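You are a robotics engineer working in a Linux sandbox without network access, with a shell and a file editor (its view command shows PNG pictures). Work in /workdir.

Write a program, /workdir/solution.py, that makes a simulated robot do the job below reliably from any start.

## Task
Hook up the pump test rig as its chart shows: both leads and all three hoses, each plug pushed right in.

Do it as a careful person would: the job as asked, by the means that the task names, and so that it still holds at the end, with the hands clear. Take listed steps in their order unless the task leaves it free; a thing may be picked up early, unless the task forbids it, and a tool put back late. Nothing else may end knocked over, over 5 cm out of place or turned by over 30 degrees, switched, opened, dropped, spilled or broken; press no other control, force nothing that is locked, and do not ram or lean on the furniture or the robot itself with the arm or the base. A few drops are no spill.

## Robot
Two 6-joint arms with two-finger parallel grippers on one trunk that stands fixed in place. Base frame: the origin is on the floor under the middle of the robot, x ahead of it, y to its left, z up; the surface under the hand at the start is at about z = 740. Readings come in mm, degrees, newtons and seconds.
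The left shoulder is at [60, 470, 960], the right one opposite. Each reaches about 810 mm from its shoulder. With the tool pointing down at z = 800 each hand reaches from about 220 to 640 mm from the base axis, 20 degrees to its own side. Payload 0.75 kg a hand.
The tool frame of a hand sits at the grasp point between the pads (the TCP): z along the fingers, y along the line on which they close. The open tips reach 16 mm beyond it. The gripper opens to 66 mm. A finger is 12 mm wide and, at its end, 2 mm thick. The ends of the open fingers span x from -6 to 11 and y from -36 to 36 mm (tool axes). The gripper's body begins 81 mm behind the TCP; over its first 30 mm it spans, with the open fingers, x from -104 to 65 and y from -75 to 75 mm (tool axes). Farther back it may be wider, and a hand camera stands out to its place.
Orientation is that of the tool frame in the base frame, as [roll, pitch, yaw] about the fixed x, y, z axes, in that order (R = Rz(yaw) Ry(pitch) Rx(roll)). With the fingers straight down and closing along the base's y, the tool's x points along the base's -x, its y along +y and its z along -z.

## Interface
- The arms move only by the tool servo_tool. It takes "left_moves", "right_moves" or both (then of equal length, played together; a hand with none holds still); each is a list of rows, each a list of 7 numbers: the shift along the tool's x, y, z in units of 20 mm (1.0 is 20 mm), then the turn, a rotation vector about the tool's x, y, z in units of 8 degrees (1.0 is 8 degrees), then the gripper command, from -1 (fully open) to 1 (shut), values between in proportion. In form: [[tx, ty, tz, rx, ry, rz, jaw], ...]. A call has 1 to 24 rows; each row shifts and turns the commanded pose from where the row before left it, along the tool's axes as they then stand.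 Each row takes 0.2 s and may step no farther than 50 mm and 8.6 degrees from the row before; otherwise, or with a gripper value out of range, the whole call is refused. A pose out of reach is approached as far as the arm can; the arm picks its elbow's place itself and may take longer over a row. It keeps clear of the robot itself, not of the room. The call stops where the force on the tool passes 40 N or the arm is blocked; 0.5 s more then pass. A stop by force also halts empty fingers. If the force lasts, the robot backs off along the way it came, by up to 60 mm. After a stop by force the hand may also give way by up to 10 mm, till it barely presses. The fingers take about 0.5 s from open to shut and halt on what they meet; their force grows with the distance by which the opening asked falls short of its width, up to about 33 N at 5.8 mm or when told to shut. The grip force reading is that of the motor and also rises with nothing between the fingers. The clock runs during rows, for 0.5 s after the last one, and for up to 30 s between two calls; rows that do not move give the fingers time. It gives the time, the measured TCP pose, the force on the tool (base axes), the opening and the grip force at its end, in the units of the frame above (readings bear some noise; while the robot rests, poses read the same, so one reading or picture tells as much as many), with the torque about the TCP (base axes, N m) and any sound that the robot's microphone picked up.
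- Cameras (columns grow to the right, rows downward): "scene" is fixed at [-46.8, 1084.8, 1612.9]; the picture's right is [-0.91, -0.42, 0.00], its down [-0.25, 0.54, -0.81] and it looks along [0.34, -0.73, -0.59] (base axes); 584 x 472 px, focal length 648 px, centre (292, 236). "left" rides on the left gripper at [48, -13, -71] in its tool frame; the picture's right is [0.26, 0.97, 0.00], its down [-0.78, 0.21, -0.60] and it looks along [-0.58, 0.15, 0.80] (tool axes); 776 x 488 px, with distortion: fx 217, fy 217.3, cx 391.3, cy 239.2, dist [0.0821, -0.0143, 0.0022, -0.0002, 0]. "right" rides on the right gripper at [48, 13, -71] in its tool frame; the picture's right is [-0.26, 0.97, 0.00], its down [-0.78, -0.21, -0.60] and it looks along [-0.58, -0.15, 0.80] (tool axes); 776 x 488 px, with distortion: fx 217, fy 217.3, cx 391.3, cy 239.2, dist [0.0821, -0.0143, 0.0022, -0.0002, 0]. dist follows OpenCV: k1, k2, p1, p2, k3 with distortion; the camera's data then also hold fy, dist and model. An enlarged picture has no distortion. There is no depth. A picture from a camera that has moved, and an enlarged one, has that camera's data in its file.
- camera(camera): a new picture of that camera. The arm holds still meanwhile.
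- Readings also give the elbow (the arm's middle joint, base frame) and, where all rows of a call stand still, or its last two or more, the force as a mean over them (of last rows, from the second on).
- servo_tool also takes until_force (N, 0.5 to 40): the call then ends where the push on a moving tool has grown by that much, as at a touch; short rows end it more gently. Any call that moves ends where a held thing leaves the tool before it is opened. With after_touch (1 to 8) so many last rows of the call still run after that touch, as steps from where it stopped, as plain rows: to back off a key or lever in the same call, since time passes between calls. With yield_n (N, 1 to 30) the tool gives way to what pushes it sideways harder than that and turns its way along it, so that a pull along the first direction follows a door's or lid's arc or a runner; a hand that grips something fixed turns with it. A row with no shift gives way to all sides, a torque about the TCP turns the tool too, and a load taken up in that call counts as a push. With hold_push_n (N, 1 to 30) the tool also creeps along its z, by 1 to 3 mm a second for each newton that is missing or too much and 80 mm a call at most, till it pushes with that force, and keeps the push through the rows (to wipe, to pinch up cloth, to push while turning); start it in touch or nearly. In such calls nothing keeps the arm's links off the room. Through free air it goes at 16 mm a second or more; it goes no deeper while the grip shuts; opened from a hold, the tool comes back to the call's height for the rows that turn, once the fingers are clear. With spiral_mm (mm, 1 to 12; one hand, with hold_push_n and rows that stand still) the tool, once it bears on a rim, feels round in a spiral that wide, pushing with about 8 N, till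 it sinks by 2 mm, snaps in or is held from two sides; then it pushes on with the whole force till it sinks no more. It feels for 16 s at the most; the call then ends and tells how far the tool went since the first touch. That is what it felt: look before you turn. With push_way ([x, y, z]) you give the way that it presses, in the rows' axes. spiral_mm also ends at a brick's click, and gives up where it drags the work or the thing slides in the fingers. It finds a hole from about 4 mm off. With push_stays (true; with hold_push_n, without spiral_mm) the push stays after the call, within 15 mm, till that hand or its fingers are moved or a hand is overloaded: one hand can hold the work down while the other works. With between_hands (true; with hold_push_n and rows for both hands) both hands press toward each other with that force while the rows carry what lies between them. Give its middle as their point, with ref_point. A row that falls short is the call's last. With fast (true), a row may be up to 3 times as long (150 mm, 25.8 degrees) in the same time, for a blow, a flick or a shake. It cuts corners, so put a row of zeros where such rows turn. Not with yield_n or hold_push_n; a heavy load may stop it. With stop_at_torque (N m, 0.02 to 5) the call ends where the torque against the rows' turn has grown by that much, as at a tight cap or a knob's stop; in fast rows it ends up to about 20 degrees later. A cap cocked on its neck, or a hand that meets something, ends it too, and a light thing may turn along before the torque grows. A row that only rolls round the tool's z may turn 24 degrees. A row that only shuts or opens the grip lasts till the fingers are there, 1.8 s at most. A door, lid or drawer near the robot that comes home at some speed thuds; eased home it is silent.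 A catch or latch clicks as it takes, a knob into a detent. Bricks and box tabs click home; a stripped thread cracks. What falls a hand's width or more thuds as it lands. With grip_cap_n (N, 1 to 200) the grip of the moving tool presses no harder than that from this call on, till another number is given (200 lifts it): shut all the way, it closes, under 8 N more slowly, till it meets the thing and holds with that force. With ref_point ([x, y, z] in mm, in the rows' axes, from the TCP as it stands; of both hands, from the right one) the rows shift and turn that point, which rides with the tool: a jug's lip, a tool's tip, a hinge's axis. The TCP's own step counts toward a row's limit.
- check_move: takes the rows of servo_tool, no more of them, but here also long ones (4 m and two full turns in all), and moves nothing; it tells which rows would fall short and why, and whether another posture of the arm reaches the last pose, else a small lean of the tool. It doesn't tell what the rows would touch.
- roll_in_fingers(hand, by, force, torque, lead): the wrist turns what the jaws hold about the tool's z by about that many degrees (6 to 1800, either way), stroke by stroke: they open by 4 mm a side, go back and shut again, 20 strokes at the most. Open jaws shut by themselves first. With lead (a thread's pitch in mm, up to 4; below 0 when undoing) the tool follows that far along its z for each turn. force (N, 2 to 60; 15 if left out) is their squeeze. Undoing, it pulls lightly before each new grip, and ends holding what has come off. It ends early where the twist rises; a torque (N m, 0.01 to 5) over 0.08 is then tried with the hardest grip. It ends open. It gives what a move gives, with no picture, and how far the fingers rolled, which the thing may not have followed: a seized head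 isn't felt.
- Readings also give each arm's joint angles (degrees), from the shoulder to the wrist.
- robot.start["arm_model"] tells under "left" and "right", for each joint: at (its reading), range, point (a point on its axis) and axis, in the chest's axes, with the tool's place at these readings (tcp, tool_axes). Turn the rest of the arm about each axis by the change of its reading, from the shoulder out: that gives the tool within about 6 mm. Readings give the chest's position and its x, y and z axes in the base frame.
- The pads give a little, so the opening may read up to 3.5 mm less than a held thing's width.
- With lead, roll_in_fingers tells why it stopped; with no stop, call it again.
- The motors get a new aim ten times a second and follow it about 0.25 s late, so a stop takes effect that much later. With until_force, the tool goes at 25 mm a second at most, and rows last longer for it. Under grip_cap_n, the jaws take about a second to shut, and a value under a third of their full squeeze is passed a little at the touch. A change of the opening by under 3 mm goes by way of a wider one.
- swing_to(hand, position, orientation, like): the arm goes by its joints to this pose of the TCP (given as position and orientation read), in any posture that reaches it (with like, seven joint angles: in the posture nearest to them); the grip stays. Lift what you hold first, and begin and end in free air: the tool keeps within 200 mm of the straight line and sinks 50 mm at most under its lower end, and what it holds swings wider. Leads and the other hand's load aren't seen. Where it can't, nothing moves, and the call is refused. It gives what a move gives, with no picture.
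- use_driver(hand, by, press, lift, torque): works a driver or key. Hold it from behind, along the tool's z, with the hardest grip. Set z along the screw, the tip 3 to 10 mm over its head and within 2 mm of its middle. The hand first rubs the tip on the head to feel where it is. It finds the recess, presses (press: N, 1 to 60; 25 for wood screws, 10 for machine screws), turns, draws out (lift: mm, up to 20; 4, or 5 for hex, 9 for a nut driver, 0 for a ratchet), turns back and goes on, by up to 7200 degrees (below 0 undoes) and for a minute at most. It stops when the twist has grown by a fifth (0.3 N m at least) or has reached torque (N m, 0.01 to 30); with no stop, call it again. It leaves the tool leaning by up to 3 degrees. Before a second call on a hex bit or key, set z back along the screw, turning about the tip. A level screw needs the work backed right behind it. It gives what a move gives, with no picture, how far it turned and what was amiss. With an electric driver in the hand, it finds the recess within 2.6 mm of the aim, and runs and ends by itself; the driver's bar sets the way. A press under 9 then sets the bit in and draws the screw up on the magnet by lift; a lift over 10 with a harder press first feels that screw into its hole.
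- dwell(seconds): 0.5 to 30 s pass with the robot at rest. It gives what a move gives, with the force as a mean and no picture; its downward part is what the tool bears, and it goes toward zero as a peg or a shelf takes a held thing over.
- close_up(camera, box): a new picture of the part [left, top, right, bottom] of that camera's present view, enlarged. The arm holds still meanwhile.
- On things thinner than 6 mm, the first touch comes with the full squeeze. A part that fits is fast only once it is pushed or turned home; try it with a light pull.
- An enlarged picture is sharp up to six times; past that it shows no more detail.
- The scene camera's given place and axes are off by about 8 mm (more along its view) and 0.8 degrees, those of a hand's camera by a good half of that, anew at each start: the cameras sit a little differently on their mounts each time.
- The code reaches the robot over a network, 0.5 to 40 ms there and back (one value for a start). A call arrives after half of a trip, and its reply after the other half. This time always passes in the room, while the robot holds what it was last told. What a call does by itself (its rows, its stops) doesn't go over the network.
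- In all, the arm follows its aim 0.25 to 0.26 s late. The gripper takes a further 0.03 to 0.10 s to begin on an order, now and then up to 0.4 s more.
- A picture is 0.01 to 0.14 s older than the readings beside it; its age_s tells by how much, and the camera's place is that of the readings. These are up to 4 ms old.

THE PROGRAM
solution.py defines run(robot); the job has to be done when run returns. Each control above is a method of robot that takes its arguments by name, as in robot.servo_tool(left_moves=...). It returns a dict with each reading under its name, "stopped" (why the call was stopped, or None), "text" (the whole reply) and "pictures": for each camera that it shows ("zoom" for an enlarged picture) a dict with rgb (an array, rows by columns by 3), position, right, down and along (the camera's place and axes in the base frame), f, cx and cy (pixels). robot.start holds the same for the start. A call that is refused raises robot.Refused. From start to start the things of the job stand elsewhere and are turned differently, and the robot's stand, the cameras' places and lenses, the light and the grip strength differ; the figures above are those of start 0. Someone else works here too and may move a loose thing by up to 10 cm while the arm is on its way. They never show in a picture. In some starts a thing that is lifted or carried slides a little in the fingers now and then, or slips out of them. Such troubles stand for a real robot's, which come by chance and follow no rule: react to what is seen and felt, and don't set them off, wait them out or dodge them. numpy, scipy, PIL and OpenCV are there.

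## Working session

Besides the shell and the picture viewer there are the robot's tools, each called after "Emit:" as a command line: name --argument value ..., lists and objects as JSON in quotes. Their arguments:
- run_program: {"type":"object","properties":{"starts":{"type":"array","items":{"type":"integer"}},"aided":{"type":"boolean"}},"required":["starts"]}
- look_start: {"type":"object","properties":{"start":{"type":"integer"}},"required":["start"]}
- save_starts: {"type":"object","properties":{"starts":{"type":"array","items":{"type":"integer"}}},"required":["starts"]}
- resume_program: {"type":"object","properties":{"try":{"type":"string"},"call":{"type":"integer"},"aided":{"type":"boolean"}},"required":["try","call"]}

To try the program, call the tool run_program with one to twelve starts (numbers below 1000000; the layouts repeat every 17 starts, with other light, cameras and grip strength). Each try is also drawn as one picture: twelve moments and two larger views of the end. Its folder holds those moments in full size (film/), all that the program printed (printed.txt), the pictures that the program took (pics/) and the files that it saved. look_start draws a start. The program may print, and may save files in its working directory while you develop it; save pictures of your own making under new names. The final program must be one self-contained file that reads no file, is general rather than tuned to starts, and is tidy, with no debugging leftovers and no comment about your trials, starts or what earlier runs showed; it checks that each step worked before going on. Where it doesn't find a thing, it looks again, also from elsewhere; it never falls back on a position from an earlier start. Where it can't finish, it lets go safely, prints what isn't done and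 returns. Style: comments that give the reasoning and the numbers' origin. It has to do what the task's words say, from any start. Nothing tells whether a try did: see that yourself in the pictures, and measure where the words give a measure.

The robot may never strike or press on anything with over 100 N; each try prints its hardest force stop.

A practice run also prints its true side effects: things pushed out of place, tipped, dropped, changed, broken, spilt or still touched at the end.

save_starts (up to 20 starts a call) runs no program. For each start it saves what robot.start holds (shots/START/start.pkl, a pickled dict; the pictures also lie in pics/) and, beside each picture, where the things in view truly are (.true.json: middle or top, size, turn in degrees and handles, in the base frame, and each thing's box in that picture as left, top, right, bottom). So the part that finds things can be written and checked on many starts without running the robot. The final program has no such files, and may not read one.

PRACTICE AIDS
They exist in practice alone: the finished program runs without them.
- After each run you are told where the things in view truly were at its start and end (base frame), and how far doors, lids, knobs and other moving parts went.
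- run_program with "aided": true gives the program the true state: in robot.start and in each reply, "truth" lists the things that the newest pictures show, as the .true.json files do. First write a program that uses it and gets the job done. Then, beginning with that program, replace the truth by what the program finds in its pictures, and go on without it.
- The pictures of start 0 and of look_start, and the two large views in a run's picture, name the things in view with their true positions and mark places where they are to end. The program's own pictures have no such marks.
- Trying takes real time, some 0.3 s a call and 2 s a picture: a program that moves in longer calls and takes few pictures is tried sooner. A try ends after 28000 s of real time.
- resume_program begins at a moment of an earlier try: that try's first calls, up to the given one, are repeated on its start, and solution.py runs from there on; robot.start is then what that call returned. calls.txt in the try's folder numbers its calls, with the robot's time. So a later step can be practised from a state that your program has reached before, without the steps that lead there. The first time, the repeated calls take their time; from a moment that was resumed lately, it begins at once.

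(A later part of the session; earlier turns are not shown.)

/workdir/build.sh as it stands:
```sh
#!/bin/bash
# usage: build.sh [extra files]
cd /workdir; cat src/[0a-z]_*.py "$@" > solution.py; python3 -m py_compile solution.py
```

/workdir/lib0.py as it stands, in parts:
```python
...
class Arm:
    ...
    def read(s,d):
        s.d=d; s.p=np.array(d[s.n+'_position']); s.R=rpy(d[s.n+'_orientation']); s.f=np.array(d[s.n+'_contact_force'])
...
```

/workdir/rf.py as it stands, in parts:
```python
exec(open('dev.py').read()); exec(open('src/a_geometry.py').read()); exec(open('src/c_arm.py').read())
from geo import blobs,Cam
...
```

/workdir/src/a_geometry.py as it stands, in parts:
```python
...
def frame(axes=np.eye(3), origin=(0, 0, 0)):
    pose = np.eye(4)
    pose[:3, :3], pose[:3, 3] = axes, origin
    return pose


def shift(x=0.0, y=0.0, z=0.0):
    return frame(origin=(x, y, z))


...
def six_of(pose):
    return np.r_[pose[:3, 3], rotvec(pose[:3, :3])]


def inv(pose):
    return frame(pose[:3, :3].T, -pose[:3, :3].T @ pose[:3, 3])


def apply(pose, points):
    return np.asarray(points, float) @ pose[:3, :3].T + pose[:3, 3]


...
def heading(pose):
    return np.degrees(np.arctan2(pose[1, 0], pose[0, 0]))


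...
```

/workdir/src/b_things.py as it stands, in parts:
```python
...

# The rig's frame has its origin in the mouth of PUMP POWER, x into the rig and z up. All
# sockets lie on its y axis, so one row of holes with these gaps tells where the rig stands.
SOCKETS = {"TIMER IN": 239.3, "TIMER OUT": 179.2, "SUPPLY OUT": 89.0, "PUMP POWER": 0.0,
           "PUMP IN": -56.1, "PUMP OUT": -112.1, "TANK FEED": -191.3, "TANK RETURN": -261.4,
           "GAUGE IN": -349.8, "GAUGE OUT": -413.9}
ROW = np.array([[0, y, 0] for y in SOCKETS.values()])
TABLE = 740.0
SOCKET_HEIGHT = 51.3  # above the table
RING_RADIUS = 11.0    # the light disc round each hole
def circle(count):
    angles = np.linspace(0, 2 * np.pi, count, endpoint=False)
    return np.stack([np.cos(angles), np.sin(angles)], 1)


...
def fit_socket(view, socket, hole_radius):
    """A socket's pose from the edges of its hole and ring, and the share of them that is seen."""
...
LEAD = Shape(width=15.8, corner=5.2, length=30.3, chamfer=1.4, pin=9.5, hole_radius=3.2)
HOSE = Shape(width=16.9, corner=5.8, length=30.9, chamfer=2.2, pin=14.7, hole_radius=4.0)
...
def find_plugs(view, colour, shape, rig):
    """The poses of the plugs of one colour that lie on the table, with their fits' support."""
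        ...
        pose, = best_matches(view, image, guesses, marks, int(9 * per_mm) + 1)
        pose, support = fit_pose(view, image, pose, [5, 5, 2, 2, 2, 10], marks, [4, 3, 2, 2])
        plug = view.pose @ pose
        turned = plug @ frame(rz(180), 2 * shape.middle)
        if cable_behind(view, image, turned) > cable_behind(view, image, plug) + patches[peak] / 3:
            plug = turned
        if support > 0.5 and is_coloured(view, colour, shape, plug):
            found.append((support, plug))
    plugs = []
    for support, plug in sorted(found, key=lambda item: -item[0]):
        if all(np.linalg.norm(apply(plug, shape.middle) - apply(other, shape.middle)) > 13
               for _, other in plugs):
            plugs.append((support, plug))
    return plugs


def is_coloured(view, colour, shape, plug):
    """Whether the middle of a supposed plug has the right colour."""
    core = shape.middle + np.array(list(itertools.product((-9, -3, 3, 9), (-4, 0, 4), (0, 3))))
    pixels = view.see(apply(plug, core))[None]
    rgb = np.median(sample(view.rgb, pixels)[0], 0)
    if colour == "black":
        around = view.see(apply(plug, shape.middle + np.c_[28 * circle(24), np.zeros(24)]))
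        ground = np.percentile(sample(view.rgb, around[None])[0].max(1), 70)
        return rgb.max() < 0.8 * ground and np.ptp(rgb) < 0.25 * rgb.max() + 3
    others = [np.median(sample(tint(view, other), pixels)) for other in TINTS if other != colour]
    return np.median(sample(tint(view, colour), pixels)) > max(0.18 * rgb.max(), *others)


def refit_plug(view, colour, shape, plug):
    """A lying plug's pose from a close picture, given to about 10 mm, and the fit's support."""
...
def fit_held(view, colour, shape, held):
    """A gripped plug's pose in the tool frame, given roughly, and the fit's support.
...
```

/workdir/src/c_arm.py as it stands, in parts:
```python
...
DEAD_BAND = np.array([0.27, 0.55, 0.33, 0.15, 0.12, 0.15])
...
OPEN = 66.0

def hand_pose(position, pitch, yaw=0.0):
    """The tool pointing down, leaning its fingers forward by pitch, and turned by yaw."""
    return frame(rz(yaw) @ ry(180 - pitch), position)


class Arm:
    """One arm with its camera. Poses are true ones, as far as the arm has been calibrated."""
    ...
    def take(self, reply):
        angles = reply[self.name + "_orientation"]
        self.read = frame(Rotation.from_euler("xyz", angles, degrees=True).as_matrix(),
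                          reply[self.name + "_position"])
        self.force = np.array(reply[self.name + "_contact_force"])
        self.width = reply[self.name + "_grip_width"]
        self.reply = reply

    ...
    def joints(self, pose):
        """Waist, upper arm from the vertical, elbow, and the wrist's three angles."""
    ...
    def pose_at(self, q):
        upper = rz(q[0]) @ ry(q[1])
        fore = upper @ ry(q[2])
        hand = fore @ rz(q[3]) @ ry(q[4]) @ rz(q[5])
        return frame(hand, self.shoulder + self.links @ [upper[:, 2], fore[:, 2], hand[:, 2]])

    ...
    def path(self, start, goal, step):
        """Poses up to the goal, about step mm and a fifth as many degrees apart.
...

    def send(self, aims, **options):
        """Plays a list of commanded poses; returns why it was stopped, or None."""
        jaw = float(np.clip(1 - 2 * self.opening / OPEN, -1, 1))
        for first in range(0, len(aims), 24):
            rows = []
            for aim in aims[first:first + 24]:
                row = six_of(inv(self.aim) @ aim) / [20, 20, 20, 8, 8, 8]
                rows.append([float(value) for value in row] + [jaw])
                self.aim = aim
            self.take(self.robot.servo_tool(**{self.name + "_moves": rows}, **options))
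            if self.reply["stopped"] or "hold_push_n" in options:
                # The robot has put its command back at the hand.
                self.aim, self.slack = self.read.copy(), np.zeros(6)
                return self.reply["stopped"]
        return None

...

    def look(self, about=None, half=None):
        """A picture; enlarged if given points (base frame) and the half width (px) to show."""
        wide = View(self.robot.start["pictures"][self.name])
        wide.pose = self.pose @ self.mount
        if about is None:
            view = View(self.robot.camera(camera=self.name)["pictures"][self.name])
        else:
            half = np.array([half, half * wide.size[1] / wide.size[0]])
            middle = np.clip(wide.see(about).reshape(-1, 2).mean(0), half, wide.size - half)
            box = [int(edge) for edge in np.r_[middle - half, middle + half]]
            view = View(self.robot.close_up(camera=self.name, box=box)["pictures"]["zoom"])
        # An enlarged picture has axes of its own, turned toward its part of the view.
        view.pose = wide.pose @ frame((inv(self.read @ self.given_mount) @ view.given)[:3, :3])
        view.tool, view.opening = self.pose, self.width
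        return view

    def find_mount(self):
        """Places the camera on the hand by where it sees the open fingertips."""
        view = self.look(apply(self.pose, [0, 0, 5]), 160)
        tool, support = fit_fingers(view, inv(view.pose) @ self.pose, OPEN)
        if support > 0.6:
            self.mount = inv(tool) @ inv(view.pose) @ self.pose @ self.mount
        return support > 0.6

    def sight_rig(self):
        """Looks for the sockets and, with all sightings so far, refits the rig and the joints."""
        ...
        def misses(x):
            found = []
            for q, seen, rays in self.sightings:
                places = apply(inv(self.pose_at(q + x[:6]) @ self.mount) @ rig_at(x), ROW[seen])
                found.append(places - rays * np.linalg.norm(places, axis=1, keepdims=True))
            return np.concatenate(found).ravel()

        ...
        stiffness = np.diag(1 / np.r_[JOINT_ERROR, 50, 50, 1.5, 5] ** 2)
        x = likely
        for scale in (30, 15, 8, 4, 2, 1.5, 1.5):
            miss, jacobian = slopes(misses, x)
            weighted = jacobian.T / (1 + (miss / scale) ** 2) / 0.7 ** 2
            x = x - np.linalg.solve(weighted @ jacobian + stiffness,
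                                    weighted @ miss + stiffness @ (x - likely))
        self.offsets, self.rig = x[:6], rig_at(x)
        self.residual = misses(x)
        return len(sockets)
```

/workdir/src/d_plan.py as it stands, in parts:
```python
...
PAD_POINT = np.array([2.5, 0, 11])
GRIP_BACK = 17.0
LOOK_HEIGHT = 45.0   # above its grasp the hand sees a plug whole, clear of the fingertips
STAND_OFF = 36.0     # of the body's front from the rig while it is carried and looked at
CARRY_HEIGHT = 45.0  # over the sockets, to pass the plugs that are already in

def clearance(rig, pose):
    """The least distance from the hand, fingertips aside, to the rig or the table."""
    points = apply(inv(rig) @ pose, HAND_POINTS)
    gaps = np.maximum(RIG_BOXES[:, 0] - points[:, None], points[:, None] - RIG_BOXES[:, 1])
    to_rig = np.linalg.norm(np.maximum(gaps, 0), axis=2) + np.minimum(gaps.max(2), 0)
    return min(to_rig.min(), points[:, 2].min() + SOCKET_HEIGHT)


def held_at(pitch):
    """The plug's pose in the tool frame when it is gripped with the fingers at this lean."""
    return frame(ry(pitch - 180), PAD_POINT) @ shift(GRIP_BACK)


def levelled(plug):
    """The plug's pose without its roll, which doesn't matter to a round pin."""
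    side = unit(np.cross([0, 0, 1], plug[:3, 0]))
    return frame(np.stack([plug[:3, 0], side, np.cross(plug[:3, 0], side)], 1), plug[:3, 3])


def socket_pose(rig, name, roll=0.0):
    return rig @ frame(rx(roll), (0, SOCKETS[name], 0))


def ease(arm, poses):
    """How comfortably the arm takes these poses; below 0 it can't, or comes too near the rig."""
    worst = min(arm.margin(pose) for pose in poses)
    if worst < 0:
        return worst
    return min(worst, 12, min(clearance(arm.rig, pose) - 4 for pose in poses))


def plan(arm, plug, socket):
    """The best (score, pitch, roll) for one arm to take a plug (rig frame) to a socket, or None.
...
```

```bash
cd /workdir && python3 - <<'E'
import re
p='src/c_arm.py'; s=open(p).read()
s=s.replace('''def hand_pose(position''','''class Failed(Exception):
    """A step didn't work; the text tells what was seen or felt."""


def hand_pose(position''')
old=s[s.index('    def send(self'):s.index('    def look(self')]
new='''    def send(self, aims):
        """Plays a list of commanded poses; fails if the robot stops on the way."""
        jaw = float(np.clip(1 - 2 * self.opening / OPEN, -1, 1))
        for first in range(0, len(aims), 24):
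            rows, aim = [], self.aim
            for goal in aims[first:first + 24]:
                row = six_of(inv(aim) @ goal) / [20, 20, 20, 8, 8, 8]
                rows.append([float(value) for value in row] + [jaw])
                aim = goal
            self.take(self.robot.servo_tool(**{self.name + "_moves": rows}))
            self.aim = aim
            if self.reply["stopped"]:
                # The robot has put its command back at the hand.
                self.aim, self.slack = self.read.copy(), np.zeros(6)
                raise Failed(self.reply["stopped"])

    def travel(self, *waypoints, step=25.0):
        """Goes through the waypoints, with every joint led across its dead band."""
        before = self.joints(self.read)
        sag = inv(self.pose_at(before + self.slack)) @ self.aim
        aims, start, slack, moved = [], self.pose, self.slack, np.zeros(6)
        for goal in waypoints:
            moved = self.joints(goal) - self.offsets - before
            for pose in self.path(start, goal, step):
                q = self.joints(pose) - self.offsets
                slack = np.clip(slack + 10 * (q - before), -DEAD_BAND, DEAD_BAND)
                aims.append(self.pose_at(q + slack) @ sag)
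                before = q
            start = goal
        self.send(aims)
        # A joint that hardly had to move may have stuck; then its slack took up the step.
        stuck = np.where(np.abs(moved) < 0.6, before - self.joints(self.read), 0)
        self.slack = np.clip(slack + stuck, -DEAD_BAND, DEAD_BAND)

    def creep(self, way):
        """Shifts the command by a few mm (base axes), gently and whatever the hand does."""
        lead = self.joints(self.aim) - self.joints(self.read)
        self.send([shift(*(way * share)) @ self.aim for share in (0.5, 1)])
        lead = self.joints(self.aim) - self.joints(self.read) - lead
        self.slack = np.clip(self.slack + lead, -DEAD_BAND, DEAD_BAND)

    def grip(self, opening):
        self.opening = opening
        self.send([self.aim] * 3)

'''
s=s.replace(old,new).replace("        self.residual = misses(x)\n","")
open(p,'w').write(s)

p='src/d_plan.py'; s=open(p).read()
s=s.replace("CARRY_HEIGHT = 45.0  #","CARRY_HEIGHT = 35.0  #")
s+='''

def view_pose(spot, pitch):
    """The hand that has this spot 240 mm off, in the part of its picture that no finger hides."""
    return hand_pose(spot, pitch) @ shift(-23, 0, -170)


def plugged_course(cable):
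    """Points (rig x, y) along a cable once it is in: a U from its boots to 170 mm off the rig."""
    left, right = (SOCKETS[socket] for socket in cable.sockets)
    half = circle(60)[:31]
    return np.c_[-45 - 125 * half[:, 1], (left + right) / 2 + (left - right) / 2 * half[:, 0]]


def lying_course(plug):
    """Points (rig x, y) along a lying plug and the straight half of the U behind it."""
    return apply(plug, np.outer(np.arange(0, -180, -10), [1, 0, 0]))[:, :2]


def crowding(course, plug):
    """From 1 where a cable runs over a plug's grasp to 0 where the fingers pass it easily."""
    gap = np.linalg.norm(course - apply(plug, [-GRIP_BACK, 0, 0])[:2], axis=1).min()
    return np.clip((40 - gap) / 25, 0, 1)


def best_order(cables):
    """The order in which the fewest plugs have another cable over or against them."""
    def cost(early, late):
        return (sum(crowding(plugged_course(early), plug) for plug in late.plugs)
                + sum(crowding(lying_course(other), plug)
                      for other in late.plugs for plug in early.plugs))

    costs = {pair: cost(*pair) for pair in itertools.permutations(cables, 2)}
    return min(itertools.permutations(cables),
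               key=lambda order: sum(costs[pair] for pair in itertools.combinations(order, 2)))
'''
open(p,'w').write(s)
E
cat > src/e_job.py <<'E'

# ------------------------------------------------------------------------------------ job

class Cable:
    """A lead or a hose, with the sockets that the chart gives it, the left one first."""

    def __init__(self, colour, shape, *sockets):
        self.colour, self.shape, self.sockets = colour, shape, sockets
        self.free = list(sockets)  # the sockets that still lack their plug
        self.plugs = []            # where its loose plugs were last seen, in the rig's frame
        self.failures = 0


class Job:
    def __init__(self, robot):
        self.robot = robot
        self.arms = [Arm(robot, "right"), Arm(robot, "left")]
        self.active = None
        self.cables = [Cable("red", LEAD, "TIMER IN", "SUPPLY OUT"),
                       Cable("black", LEAD, "TIMER OUT", "PUMP POWER"),
                       Cable("blue", HOSE, "PUMP IN", "TANK FEED"),
                       Cable("yellow", HOSE, "PUMP OUT", "GAUGE IN"),
                       Cable("green", HOSE, "TANK RETURN", "GAUGE OUT")]

    # Moving about

    def park(self, arm):
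        """Takes an arm back to its own side, out of the other's way."""
        self.hop(arm, hand_pose([250, 440 * arm.side, 1010], 15))

    def use(self, arm):
        if self.active not in (None, arm):
            self.park(self.active)
        self.active = arm

    def hop(self, arm, *waypoints):
        """Goes up, across as low as the rig and the cables allow, and down to the waypoints."""
        ends = arm.pose, waypoints[0]
        for height in np.arange(TABLE + 130, 1000, 25):
            start, goal = (shift(z=max(0, height - end[2, 3])) @ end for end in ends)
            if arm.rig is None or all(clearance(arm.rig, pose) > 15
                                      for pose in arm.path(start, goal, 25)):
                break
        arm.travel(start, goal, *waypoints)

    def go_and_view(self, spot):
        """Brings a hand's camera over a spot (rig frame) and returns its arm, or None."""
        options = []
        for arm in self.arms:
            for pitch in (0, 10, 20, 30):
                pose = view_pose(apply(arm.rig, spot), pitch)
                if ease(arm, [pose]) > 5:
                    options.append((pitch + 15 * (arm is not self.active), arm, pose))
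        if not options:
            return None
        _, arm, pose = min(options, key=lambda option: option[0])
        self.use(arm)
        self.hop(arm, pose)
        return arm

    # Finding things

    def survey(self, arm):
        """Finds the rig with one arm, and by that the errors of its camera and its joints."""
        self.use(arm)
        side = arm.side
        for y, pitch in ((150, 50), (300, 35), (50, 60)):  # the wall or the table as a ground
            arm.travel(hand_pose([420, side * y, 1050], pitch))
            if arm.find_mount():
                break
        good = 0
        for x, y, pitch, yaw in ((400, 40, 45, 0), (410, 260, 35, -20), (380, 150, 55, 0),
                                 (360, 0, 35, 0), (380, 330, 45, -30), (330, 120, 30, -10)):
            arm.travel(hand_pose([x, side * y, 950], pitch, side * yaw))
            good += arm.sight_rig() >= 5
            if good == 2:
                break
        if arm.rig is None:
            raise Failed("the rig's sockets were not found")
        # Two more looks from close by, at the two ends of this arm's part of the rig.
        x, y = arm.rig[:2, 3]
        far_end, pitch = (200, 15) if side > 0 else (-380, 30)
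        for pose in (hand_pose([x - 90, y + far_end, 860], pitch),
                     hand_pose([x - 90, side * 30, 850], 45)):
            self.hop(arm, pose)
            arm.sight_rig()

    def search(self, cables, spots):
        """Looks over the table, spot by spot, till it has found the loose plugs of these cables."""
        found = {cable: [] for cable in cables}
        for x, y in spots:
            arm = self.go_and_view([x, y, 8 - SOCKET_HEIGHT])
            if arm is None:
                continue
            view = arm.look()
            for cable in cables:
                for support, plug in find_plugs(view, cable.colour, cable.shape, arm.rig):
                    # Of two equally clear sightings, the nearer one is the more exact.
                    distance = np.linalg.norm(plug[:3, 3] - view.pose[:3, 3])
                    found[cable].append((support - distance / 2000, inv(arm.rig) @ plug))
                found[cable] = distinct(found[cable], cable.shape, 22)[:len(cable.free)]
            if all(sum(worth > 0.6 for worth, _ in found[cable]) == len(cable.free)
                   for cable in cables):
                break
        for cable in cables:
            cable.plugs = sorted((plug for _, plug in found[cable]), key=lambda plug: -plug[1, 3])
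            print(cable.colour, [(round(w, 2), p[:3, 3].round(), round(heading(p))) for w, p in found[cable]])

    # One plug

    def choose(self, cable):
        """The plug to take next and its socket; left goes to left, so the U isn't twisted."""
        pairs = list(zip(cable.plugs, cable.free))
        if len(cable.plugs) < len(cable.free):
            pairs = [(cable.plugs[0], socket) for socket in cable.free]

        def cost(pair):
            plug, socket = pair
            course = lying_course(socket_pose(np.eye(4), socket))
            return (abs(plug[1, 3] - SOCKETS[socket]) / 150
                    + sum(crowding(course, other) for other in cable.plugs if other is not plug))

        pairs.sort(key=cost)
        return pairs[cable.failures % len(pairs)]

    def pick(self, arm, cable, plug, pitch):
        """Grips a lying plug (rig frame); returns its pose in the tool frame."""
        shape, tool = cable.shape, inv(held_at(pitch))
        plug = arm.rig @ plug
        self.use(arm)
        self.hop(arm, shift(z=LOOK_HEIGHT) @ levelled(plug) @ tool)
        guess = plug
        plug, support = refit_plug(arm.look(apply(plug, shape.middle), 85), cable.colour, shape,
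                                   levelled(plug))
        print(' refit', round(support, 2), six_of(inv(levelled(guess)) @ plug), round(plug[2, 3], 1))
        if support < 0.5:
            raise Failed("the plug doesn't show where it was seen")
        grasp = levelled(plug) @ tool
        arm.grip(shape.width + 13)
        arm.travel(shift(z=22) @ grasp, step=10)
        arm.travel(grasp, step=8)
        off = apply(inv(levelled(plug)) @ arm.pose, PAD_POINT) + [GRIP_BACK, 0, 0]
        print(' off', off, arm.force)
        arm.grip(0)
        print(' grip', arm.width)
        return held_at(pitch) @ shift(-off[0], 0, -off[2])

    def check_grip(self, arm, shape):
        # The pads give about 1 mm; a plug gripped by its corners is 2 mm wider, a cable more.
        if not shape.width - 3 < arm.width < shape.width + 2:
            raise Failed(f"the fingers hold {arm.width:.1f} mm, which isn't one plug")

    def line_up(self, arm, cable, held, mouth):
        """Shows plug and socket to the camera together; returns their poses as it sees them."""
        shape = cable.shape
        for _ in range(3):
            # Held a little low and toward the camera's side, the plug leaves the ring in view.
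            eye = apply(inv(held), arm.mount[:3, 3])
            drop = max(0, RING_RADIUS + shape.width / 2
                       + STAND_OFF * (eye[2] - shape.width / 2) / eye[0])
            arm.travel(mouth @ shift(-STAND_OFF, 0.4 * eye[1], -drop) @ inv(held), step=15)
            self.check_grip(arm, shape)
            before = held
            held, support = fit_held(arm.look(apply(arm.pose @ held, [-20, 0, 0]), 90),
                                     cable.colour, shape, held)
            change = six_of(inv(before) @ held)
            print(' held', round(support, 2), change, arm.width)
            if support < 0.4:
                raise Failed("the plug doesn't show between the fingers")
            if ease(arm, [mouth @ inv(held)]) < -3 or apply(inv(held), PAD_POINT)[0] > -9:
                raise Failed("the plug has slid too far in the fingers")
            if np.abs(change).max() < 4:
                break
        guess = mouth
        mouth, support = fit_socket(arm.look(mouth[:3, 3], 65), mouth, shape.hole_radius)
        print(' socket', round(support, 2), six_of(inv(guess) @ mouth)[:3])
        if support < 0.35:
            raise Failed("the socket doesn't show")
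        return held, mouth

    def push_in(self, arm, shape, held, mouth):
        """Feeds the pin into the socket and pushes till the plug snaps in; says whether it did."""
        def tip():
            return apply(inv(mouth) @ arm.pose @ held, [shape.pin, 0, 0])

        def creep(*way):
            arm.creep(mouth[:3, :3] @ way)
            print('   ', np.array(way), tip(), arm.force, arm.width, arm.reply.get('heard', ''))

        # Joints that keep creeping one way follow to about 1 mm; started afresh, to 3 mm only.
        for _ in range(3):
            arm.travel(mouth @ shift(-shape.pin - 13) @ inv(held), step=5)
            for _ in range(14):
                x, y, z = tip()
                if x > -2.5:
                    break
                creep(2.0, -0.7 * y, -0.7 * z)
            if np.hypot(*tip()[1:]) < 1.5:
                break
        lead = arm.aim[:3, 3] - arm.read[:3, 3]
        snapped = False
        for _ in range(16):
            x, y, z = tip()
            pressed = (arm.aim[:3, 3] - arm.read[:3, 3] - lead) @ mouth[:3, 0]
            if pressed > (6 if x < 3.2 else 18) or -arm.force @ mouth[:3, 0] > 30:
                break
            steer = 0.7 * (x < 0)
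            creep(2.5, -steer * y, -steer * z)
            if snapped:
                break
            snapped = "snap" in (arm.reply.get("heard") or "")
        creep(*(arm.read[:3, 3] + lead - arm.aim[:3, 3]) @ mouth[:3, :3])
        return snapped

    def let_go(self, arm, shape):
        arm.grip(shape.width + 13)
        arm.travel(arm.pose @ shift(z=-35), step=12)
        arm.grip(OPEN)

    def connect(self, cable):
        """Takes one of a cable's loose plugs to its socket."""
        near = (np.mean([plug[:2, 3] for plug in cable.plugs], 0) if cable.plugs
                else np.array([-120, SOCKETS[cable.free[0]]]))
        self.search([cable], [near - [15, 0]] + sorted(SPOTS, key=lambda spot: np.hypot(*(spot - near))))
        if not cable.plugs:
            raise Failed("no loose plug was found")
        plug, socket = self.choose(cable)
        plans = [(plan(arm, plug, socket), arm) for arm in self.arms]
        plans = [(way[0] + 2 * (arm is self.active), way[1], way[2], arm) for way, arm in plans if way]
        print('==', cable.colour, socket, [(round(p[0], 1), p[1], p[2], p[3].name) for p in plans])
        if not plans:
            raise Failed("no arm reaches both the plug and its socket")
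        _, pitch, roll, arm = max(plans, key=lambda option: option[0])
        shape, grasp = cable.shape, None
        try:
            held = self.pick(arm, cable, plug, pitch)
            grasp = arm.pose
            self.check_grip(arm, shape)
            mouth = socket_pose(arm.rig, socket, roll)
            above = shift(z=CARRY_HEIGHT) @ mouth @ shift(-STAND_OFF) @ inv(held)
            arm.travel(shift(z=25) @ grasp, shift(z=above[2, 3] - grasp[2, 3]) @ grasp, above, step=18)
            for _ in range(4):
                held, seen = self.line_up(arm, cable, held, mouth)
                if self.push_in(arm, shape, held, seen):
                    break
                print(' MISSED')
                arm.travel(arm.pose @ held @ shift(-20) @ inv(held), step=5)
            else:
                raise Failed("the plug didn't snap in")
            cable.free.remove(socket)
            cable.plugs = [other for other in cable.plugs if other is not plug]
        except Failed:
            if grasp is not None and arm.width > 3:
                self.put_back(arm, grasp)
            raise
        finally:
            self.let_go(arm, shape)

    def put_back(self, arm, grasp):
        """Lays what the fingers hold where it was taken."""
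        if np.linalg.norm(arm.pose[:3, 3] - grasp[:3, 3]) > 10:
            height = TABLE + SOCKET_HEIGHT + CARRY_HEIGHT + 10
            back = shift(x=min(0, -60 - apply(inv(arm.rig), arm.pose[:3, 3])[0])) @ arm.pose
            arm.travel(back, *(shift(z=height - pose[2, 3]) @ pose for pose in (back, grasp)),
                       shift(z=2) @ grasp, step=15)

    def work(self):
        for arm in self.arms:
            self.park(arm)
        for arm in self.arms:
            self.survey(arm)
            print(arm.name, six_of(arm.rig), arm.offsets, [len(s[1]) for s in arm.sightings])
        self.search(self.cables, SPOTS[:4])
        for _ in range(3):
            for cable in best_order([cable for cable in self.cables if cable.free]):
                allowed = cable.failures + 2
                while cable.free and cable.failures < allowed:
                    try:
                        self.connect(cable)
                    except Failed as why:
                        print(f"FAILED {cable.colour}: {why}")
                        cable.failures += 1
            if not any(cable.free for cable in self.cables):
                break
        self.park(self.active)


SPOTS = np.array([(x, y) for x in (-125, -60, -240) for y in (200, 30, -140, -310)] + [(-125, -450)], float)
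E
python3 - <<'E'
p='/workdir/src/b_things.py'; s=open(p).read()
old=s[s.index("    plugs = []\n    for support, plug in sorted(found"):s.index("def is_coloured")]
new='''    return distinct(found, shape, 13)


def distinct(sightings, shape, gap):
    """The best of the (worth, pose) pairs for each plug; those within the gap show the same one."""
    kept = []
    for worth, plug in sorted(sightings, key=lambda item: -item[0]):
        if all(np.linalg.norm(apply(plug, shape.middle) - apply(other, shape.middle)) > gap
               for _, other in kept):
            kept.append((worth, plug))
    return kept


'''
open(p,'w').write(s.replace(old,new))
E
cat > x_dev.py <<'E'
import sys,pickle,os,traceback
DEV=dict(n=0,log=[],calls=0)
def dev_setup(robot):
    np.set_printoptions(precision=1, suppress=True, linewidth=200, legacy='1.25')
    g=globals()
    def wrap(name):
        f=g[name]
        def w(view,*a,**k):
            r=f(view,*a,**k); DEV['n']+=1
            if not hasattr(view,'_id'): view._id=DEV['n']; jpg=cv2.imencode('.png',view.rgb.astype(np.uint8))[1]
            else: jpg=None
            if name!='find_plugs' or jpg is not None: print(f"[{DEV['n']} t={DEV.get('t',0):.0f} c={DEV['calls']}]",end='')
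            DEV['log'].append(dict(fn=name,n=DEV['n'],jpg=jpg,view={k:v for k,v in view.__dict__.items() if k not in('rgb','grey')},args=[('HOSE' if x is HOSE else 'LEAD' if x is LEAD else x) for x in a],res=r))
            return r
        g[name]=w
    for n in ('find_plugs','refit_plug','fit_held','fit_socket','fit_seated'):
        if n in g: wrap(n)
class Spy:
    def __init__(s,r): s.r=r; s.start=r.start; s.Refused=r.Refused
    def __getattr__(s,n):
        f=getattr(s.r,n)
        def w(**k):
            r=f(**k); DEV['calls']+=1; DEV['t']=r.get('time',DEV.get('t',0))
            if r.get('stopped'): print('STOPPED',DEV['calls'],r['stopped'])
            if r.get('heard') and r['heard']!='snap': print('HEARD',DEV['calls'],r['heard'])
            if 'truth' in r: DEV['truth']=r['truth']
            return r
        return w
def run(robot):
    dev_setup(robot); out=sys.stdout; sys.stdout=open('log.txt','w')
    try:
        job=Job(Spy(robot)); job.work()
    except Exception: traceback.print_exc(file=sys.stdout); print(traceback.format_exc()[-600:],file=out)
    finally:
        pickle.dump(DEV['log'],open('log.pkl','wb')); sys.stdout.close(); sys.stdout=out
    txt=open('log.txt').read()
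    print('free',[s for c in job.cables for s in c.free],'missed',txt.count('MISSED'),'calls',DEV['calls'],[l[l.index('FAILED'):][:110] for l in txt.splitlines() if 'FAILED' in l])
E
python3 -c "import numpy; print(numpy.__version__)"; ./build.sh x_dev.py
```

```text
2.3.5
```

Emit:
run_program --starts '[1]' --aided true

```text
start 1: the program ran to its end; ended at 1254 s after 1023 calls; force stops 8, the hardest at 40 N; side effects: none; picture: runs/012_start1/film.png
truly, at the start (base frame, mm): red lead middle [358.0, 455.0, 743.0]; red power plug middle [482.0, 451.0, 748.0], turned -108.0 degrees; red power plug middle [460.0, 384.0, 748.0], turned -108.0 degrees; black lead middle [353.0, 198.0, 743.0]; black power plug middle [434.0, 292.0, 748.0], turned -57.0 degrees; black power plug middle [472.0, 233.0, 748.0], turned -57.0 degrees; blue hose middle [397.0, 92.0, 744.0]; blue hose plug middle [508.0, 151.0, 748.0], turned -78.0 degrees; blue hose plug middle [522.0, 83.0, 748.0], turned -78.0 degrees; yellow hose middle [314.0, -34.0, 744.0]; yellow hose plug middle [439.0, -32.0, 748.0], turned -105.0 degrees; yellow hose plug middle [420.0, -100.0, 748.0], turned -105.0 degrees; green hose middle [333.0, -191.0, 744.0]; green hose plug middle [455.0, -163.0, 748.0], turned -93.0 degrees; green hose plug middle [451.0, -233.0, 748.0], turned -93.0 degrees; cell pack middle [370.0, -355.0, 748.0], turned 0.0 degrees
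truly, at the end (base frame, mm): red lead middle [448.0, 344.0, 766.0]; red power plug middle [560.0, 418.0, 792.0], turned -90.0 degrees; red power plug middle [560.0, 268.0, 792.0], turned -90.0 degrees; black lead middle [451.0, 269.0, 766.0]; black power plug middle [560.0, 358.0, 792.0], turned -90.0 degrees; black power plug middle [560.0, 179.0, 792.0], turned -89.0 degrees; blue hose middle [431.0, 92.0, 756.0]; blue hose plug middle [561.0, 123.0, 792.0], turned -90.0 degrees; blue hose plug middle [532.0, 76.0, 748.0], turned -69.0 degrees; yellow hose middle [413.0, -145.0, 755.0]; yellow hose plug middle [460.0, -22.0, 750.0], turned -45.0 degrees; yellow hose plug middle [562.0, -170.0, 792.0], turned -90.0 degrees; green hose middle [431.0, -104.0, 769.0]; green hose plug middle [561.0, -82.0, 791.0], turned 89.0 degrees; green hose plug middle [464.0, -207.0, 754.0], turned 10.0 degrees; brown spares box right front ear middle [330.0, -521.0, 741.0], turned to -0.0 degrees (shut 90.0, open 0.0)
truly, parts that move: brown spares box right front ear turns from 90 (shut) to 0 (open) degrees: -0 at the start, -0 to -0 on the way, -0 at the end
free ['TANK FEED', 'PUMP OUT', 'GAUGE OUT'] missed 11 calls 1023 ['FAILED blue: stopped in row 2 (left hand): the force on the tool passed its limit at 40 N (the readings are fr', 'FAILED blue: stopped in row 2 (left hand): the force on the tool passed its limit at 40 N (the readings are fr', 'FAILED green: the plug has slid too far in the fingers', 'FAILED green: stopped in row 2 (right hand): the force on the tool passed its limit at 40 N (the readings are ', 'FAILED yellow: stopped in row 2 (right hand): the force on the tool passed its limit at 40 N (the readings are', 'FAILED yellow: stopped in row 2 (right hand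): the force on the tool passed its limit at 40 N (the readings are', "FAILED blue: the plug didn't snap in", 'FAILED blue: stopped in row 2 (left hand): the force on the tool passed its limit at 40 N (the readings are fr', 'FAILED green: the plug has slid too far in the fingers', "FAILED green: the plug doesn't show where it was seen", 'FAILED yellow: no arm reaches both the plug and its socket', 'FAILED yellow: no arm reaches both the plug and its socket', 'FAILED blue: stopped in row 2 (left hand): the force on the tool passed its limit at 40 N (the readings are fr', 'FAILED blue: stopped in row 2 (left hand): the force on the tool passed its limit at 40 N (the readings are fr', 'FAILED yellow: no arm reaches both the plug and its socket', 'FAILED yellow: no arm reaches both the plug and its socket', "FAILED green: the plug doesn't show where it was seen", "FAILED green: the plug doesn't show where it was seen"]
```

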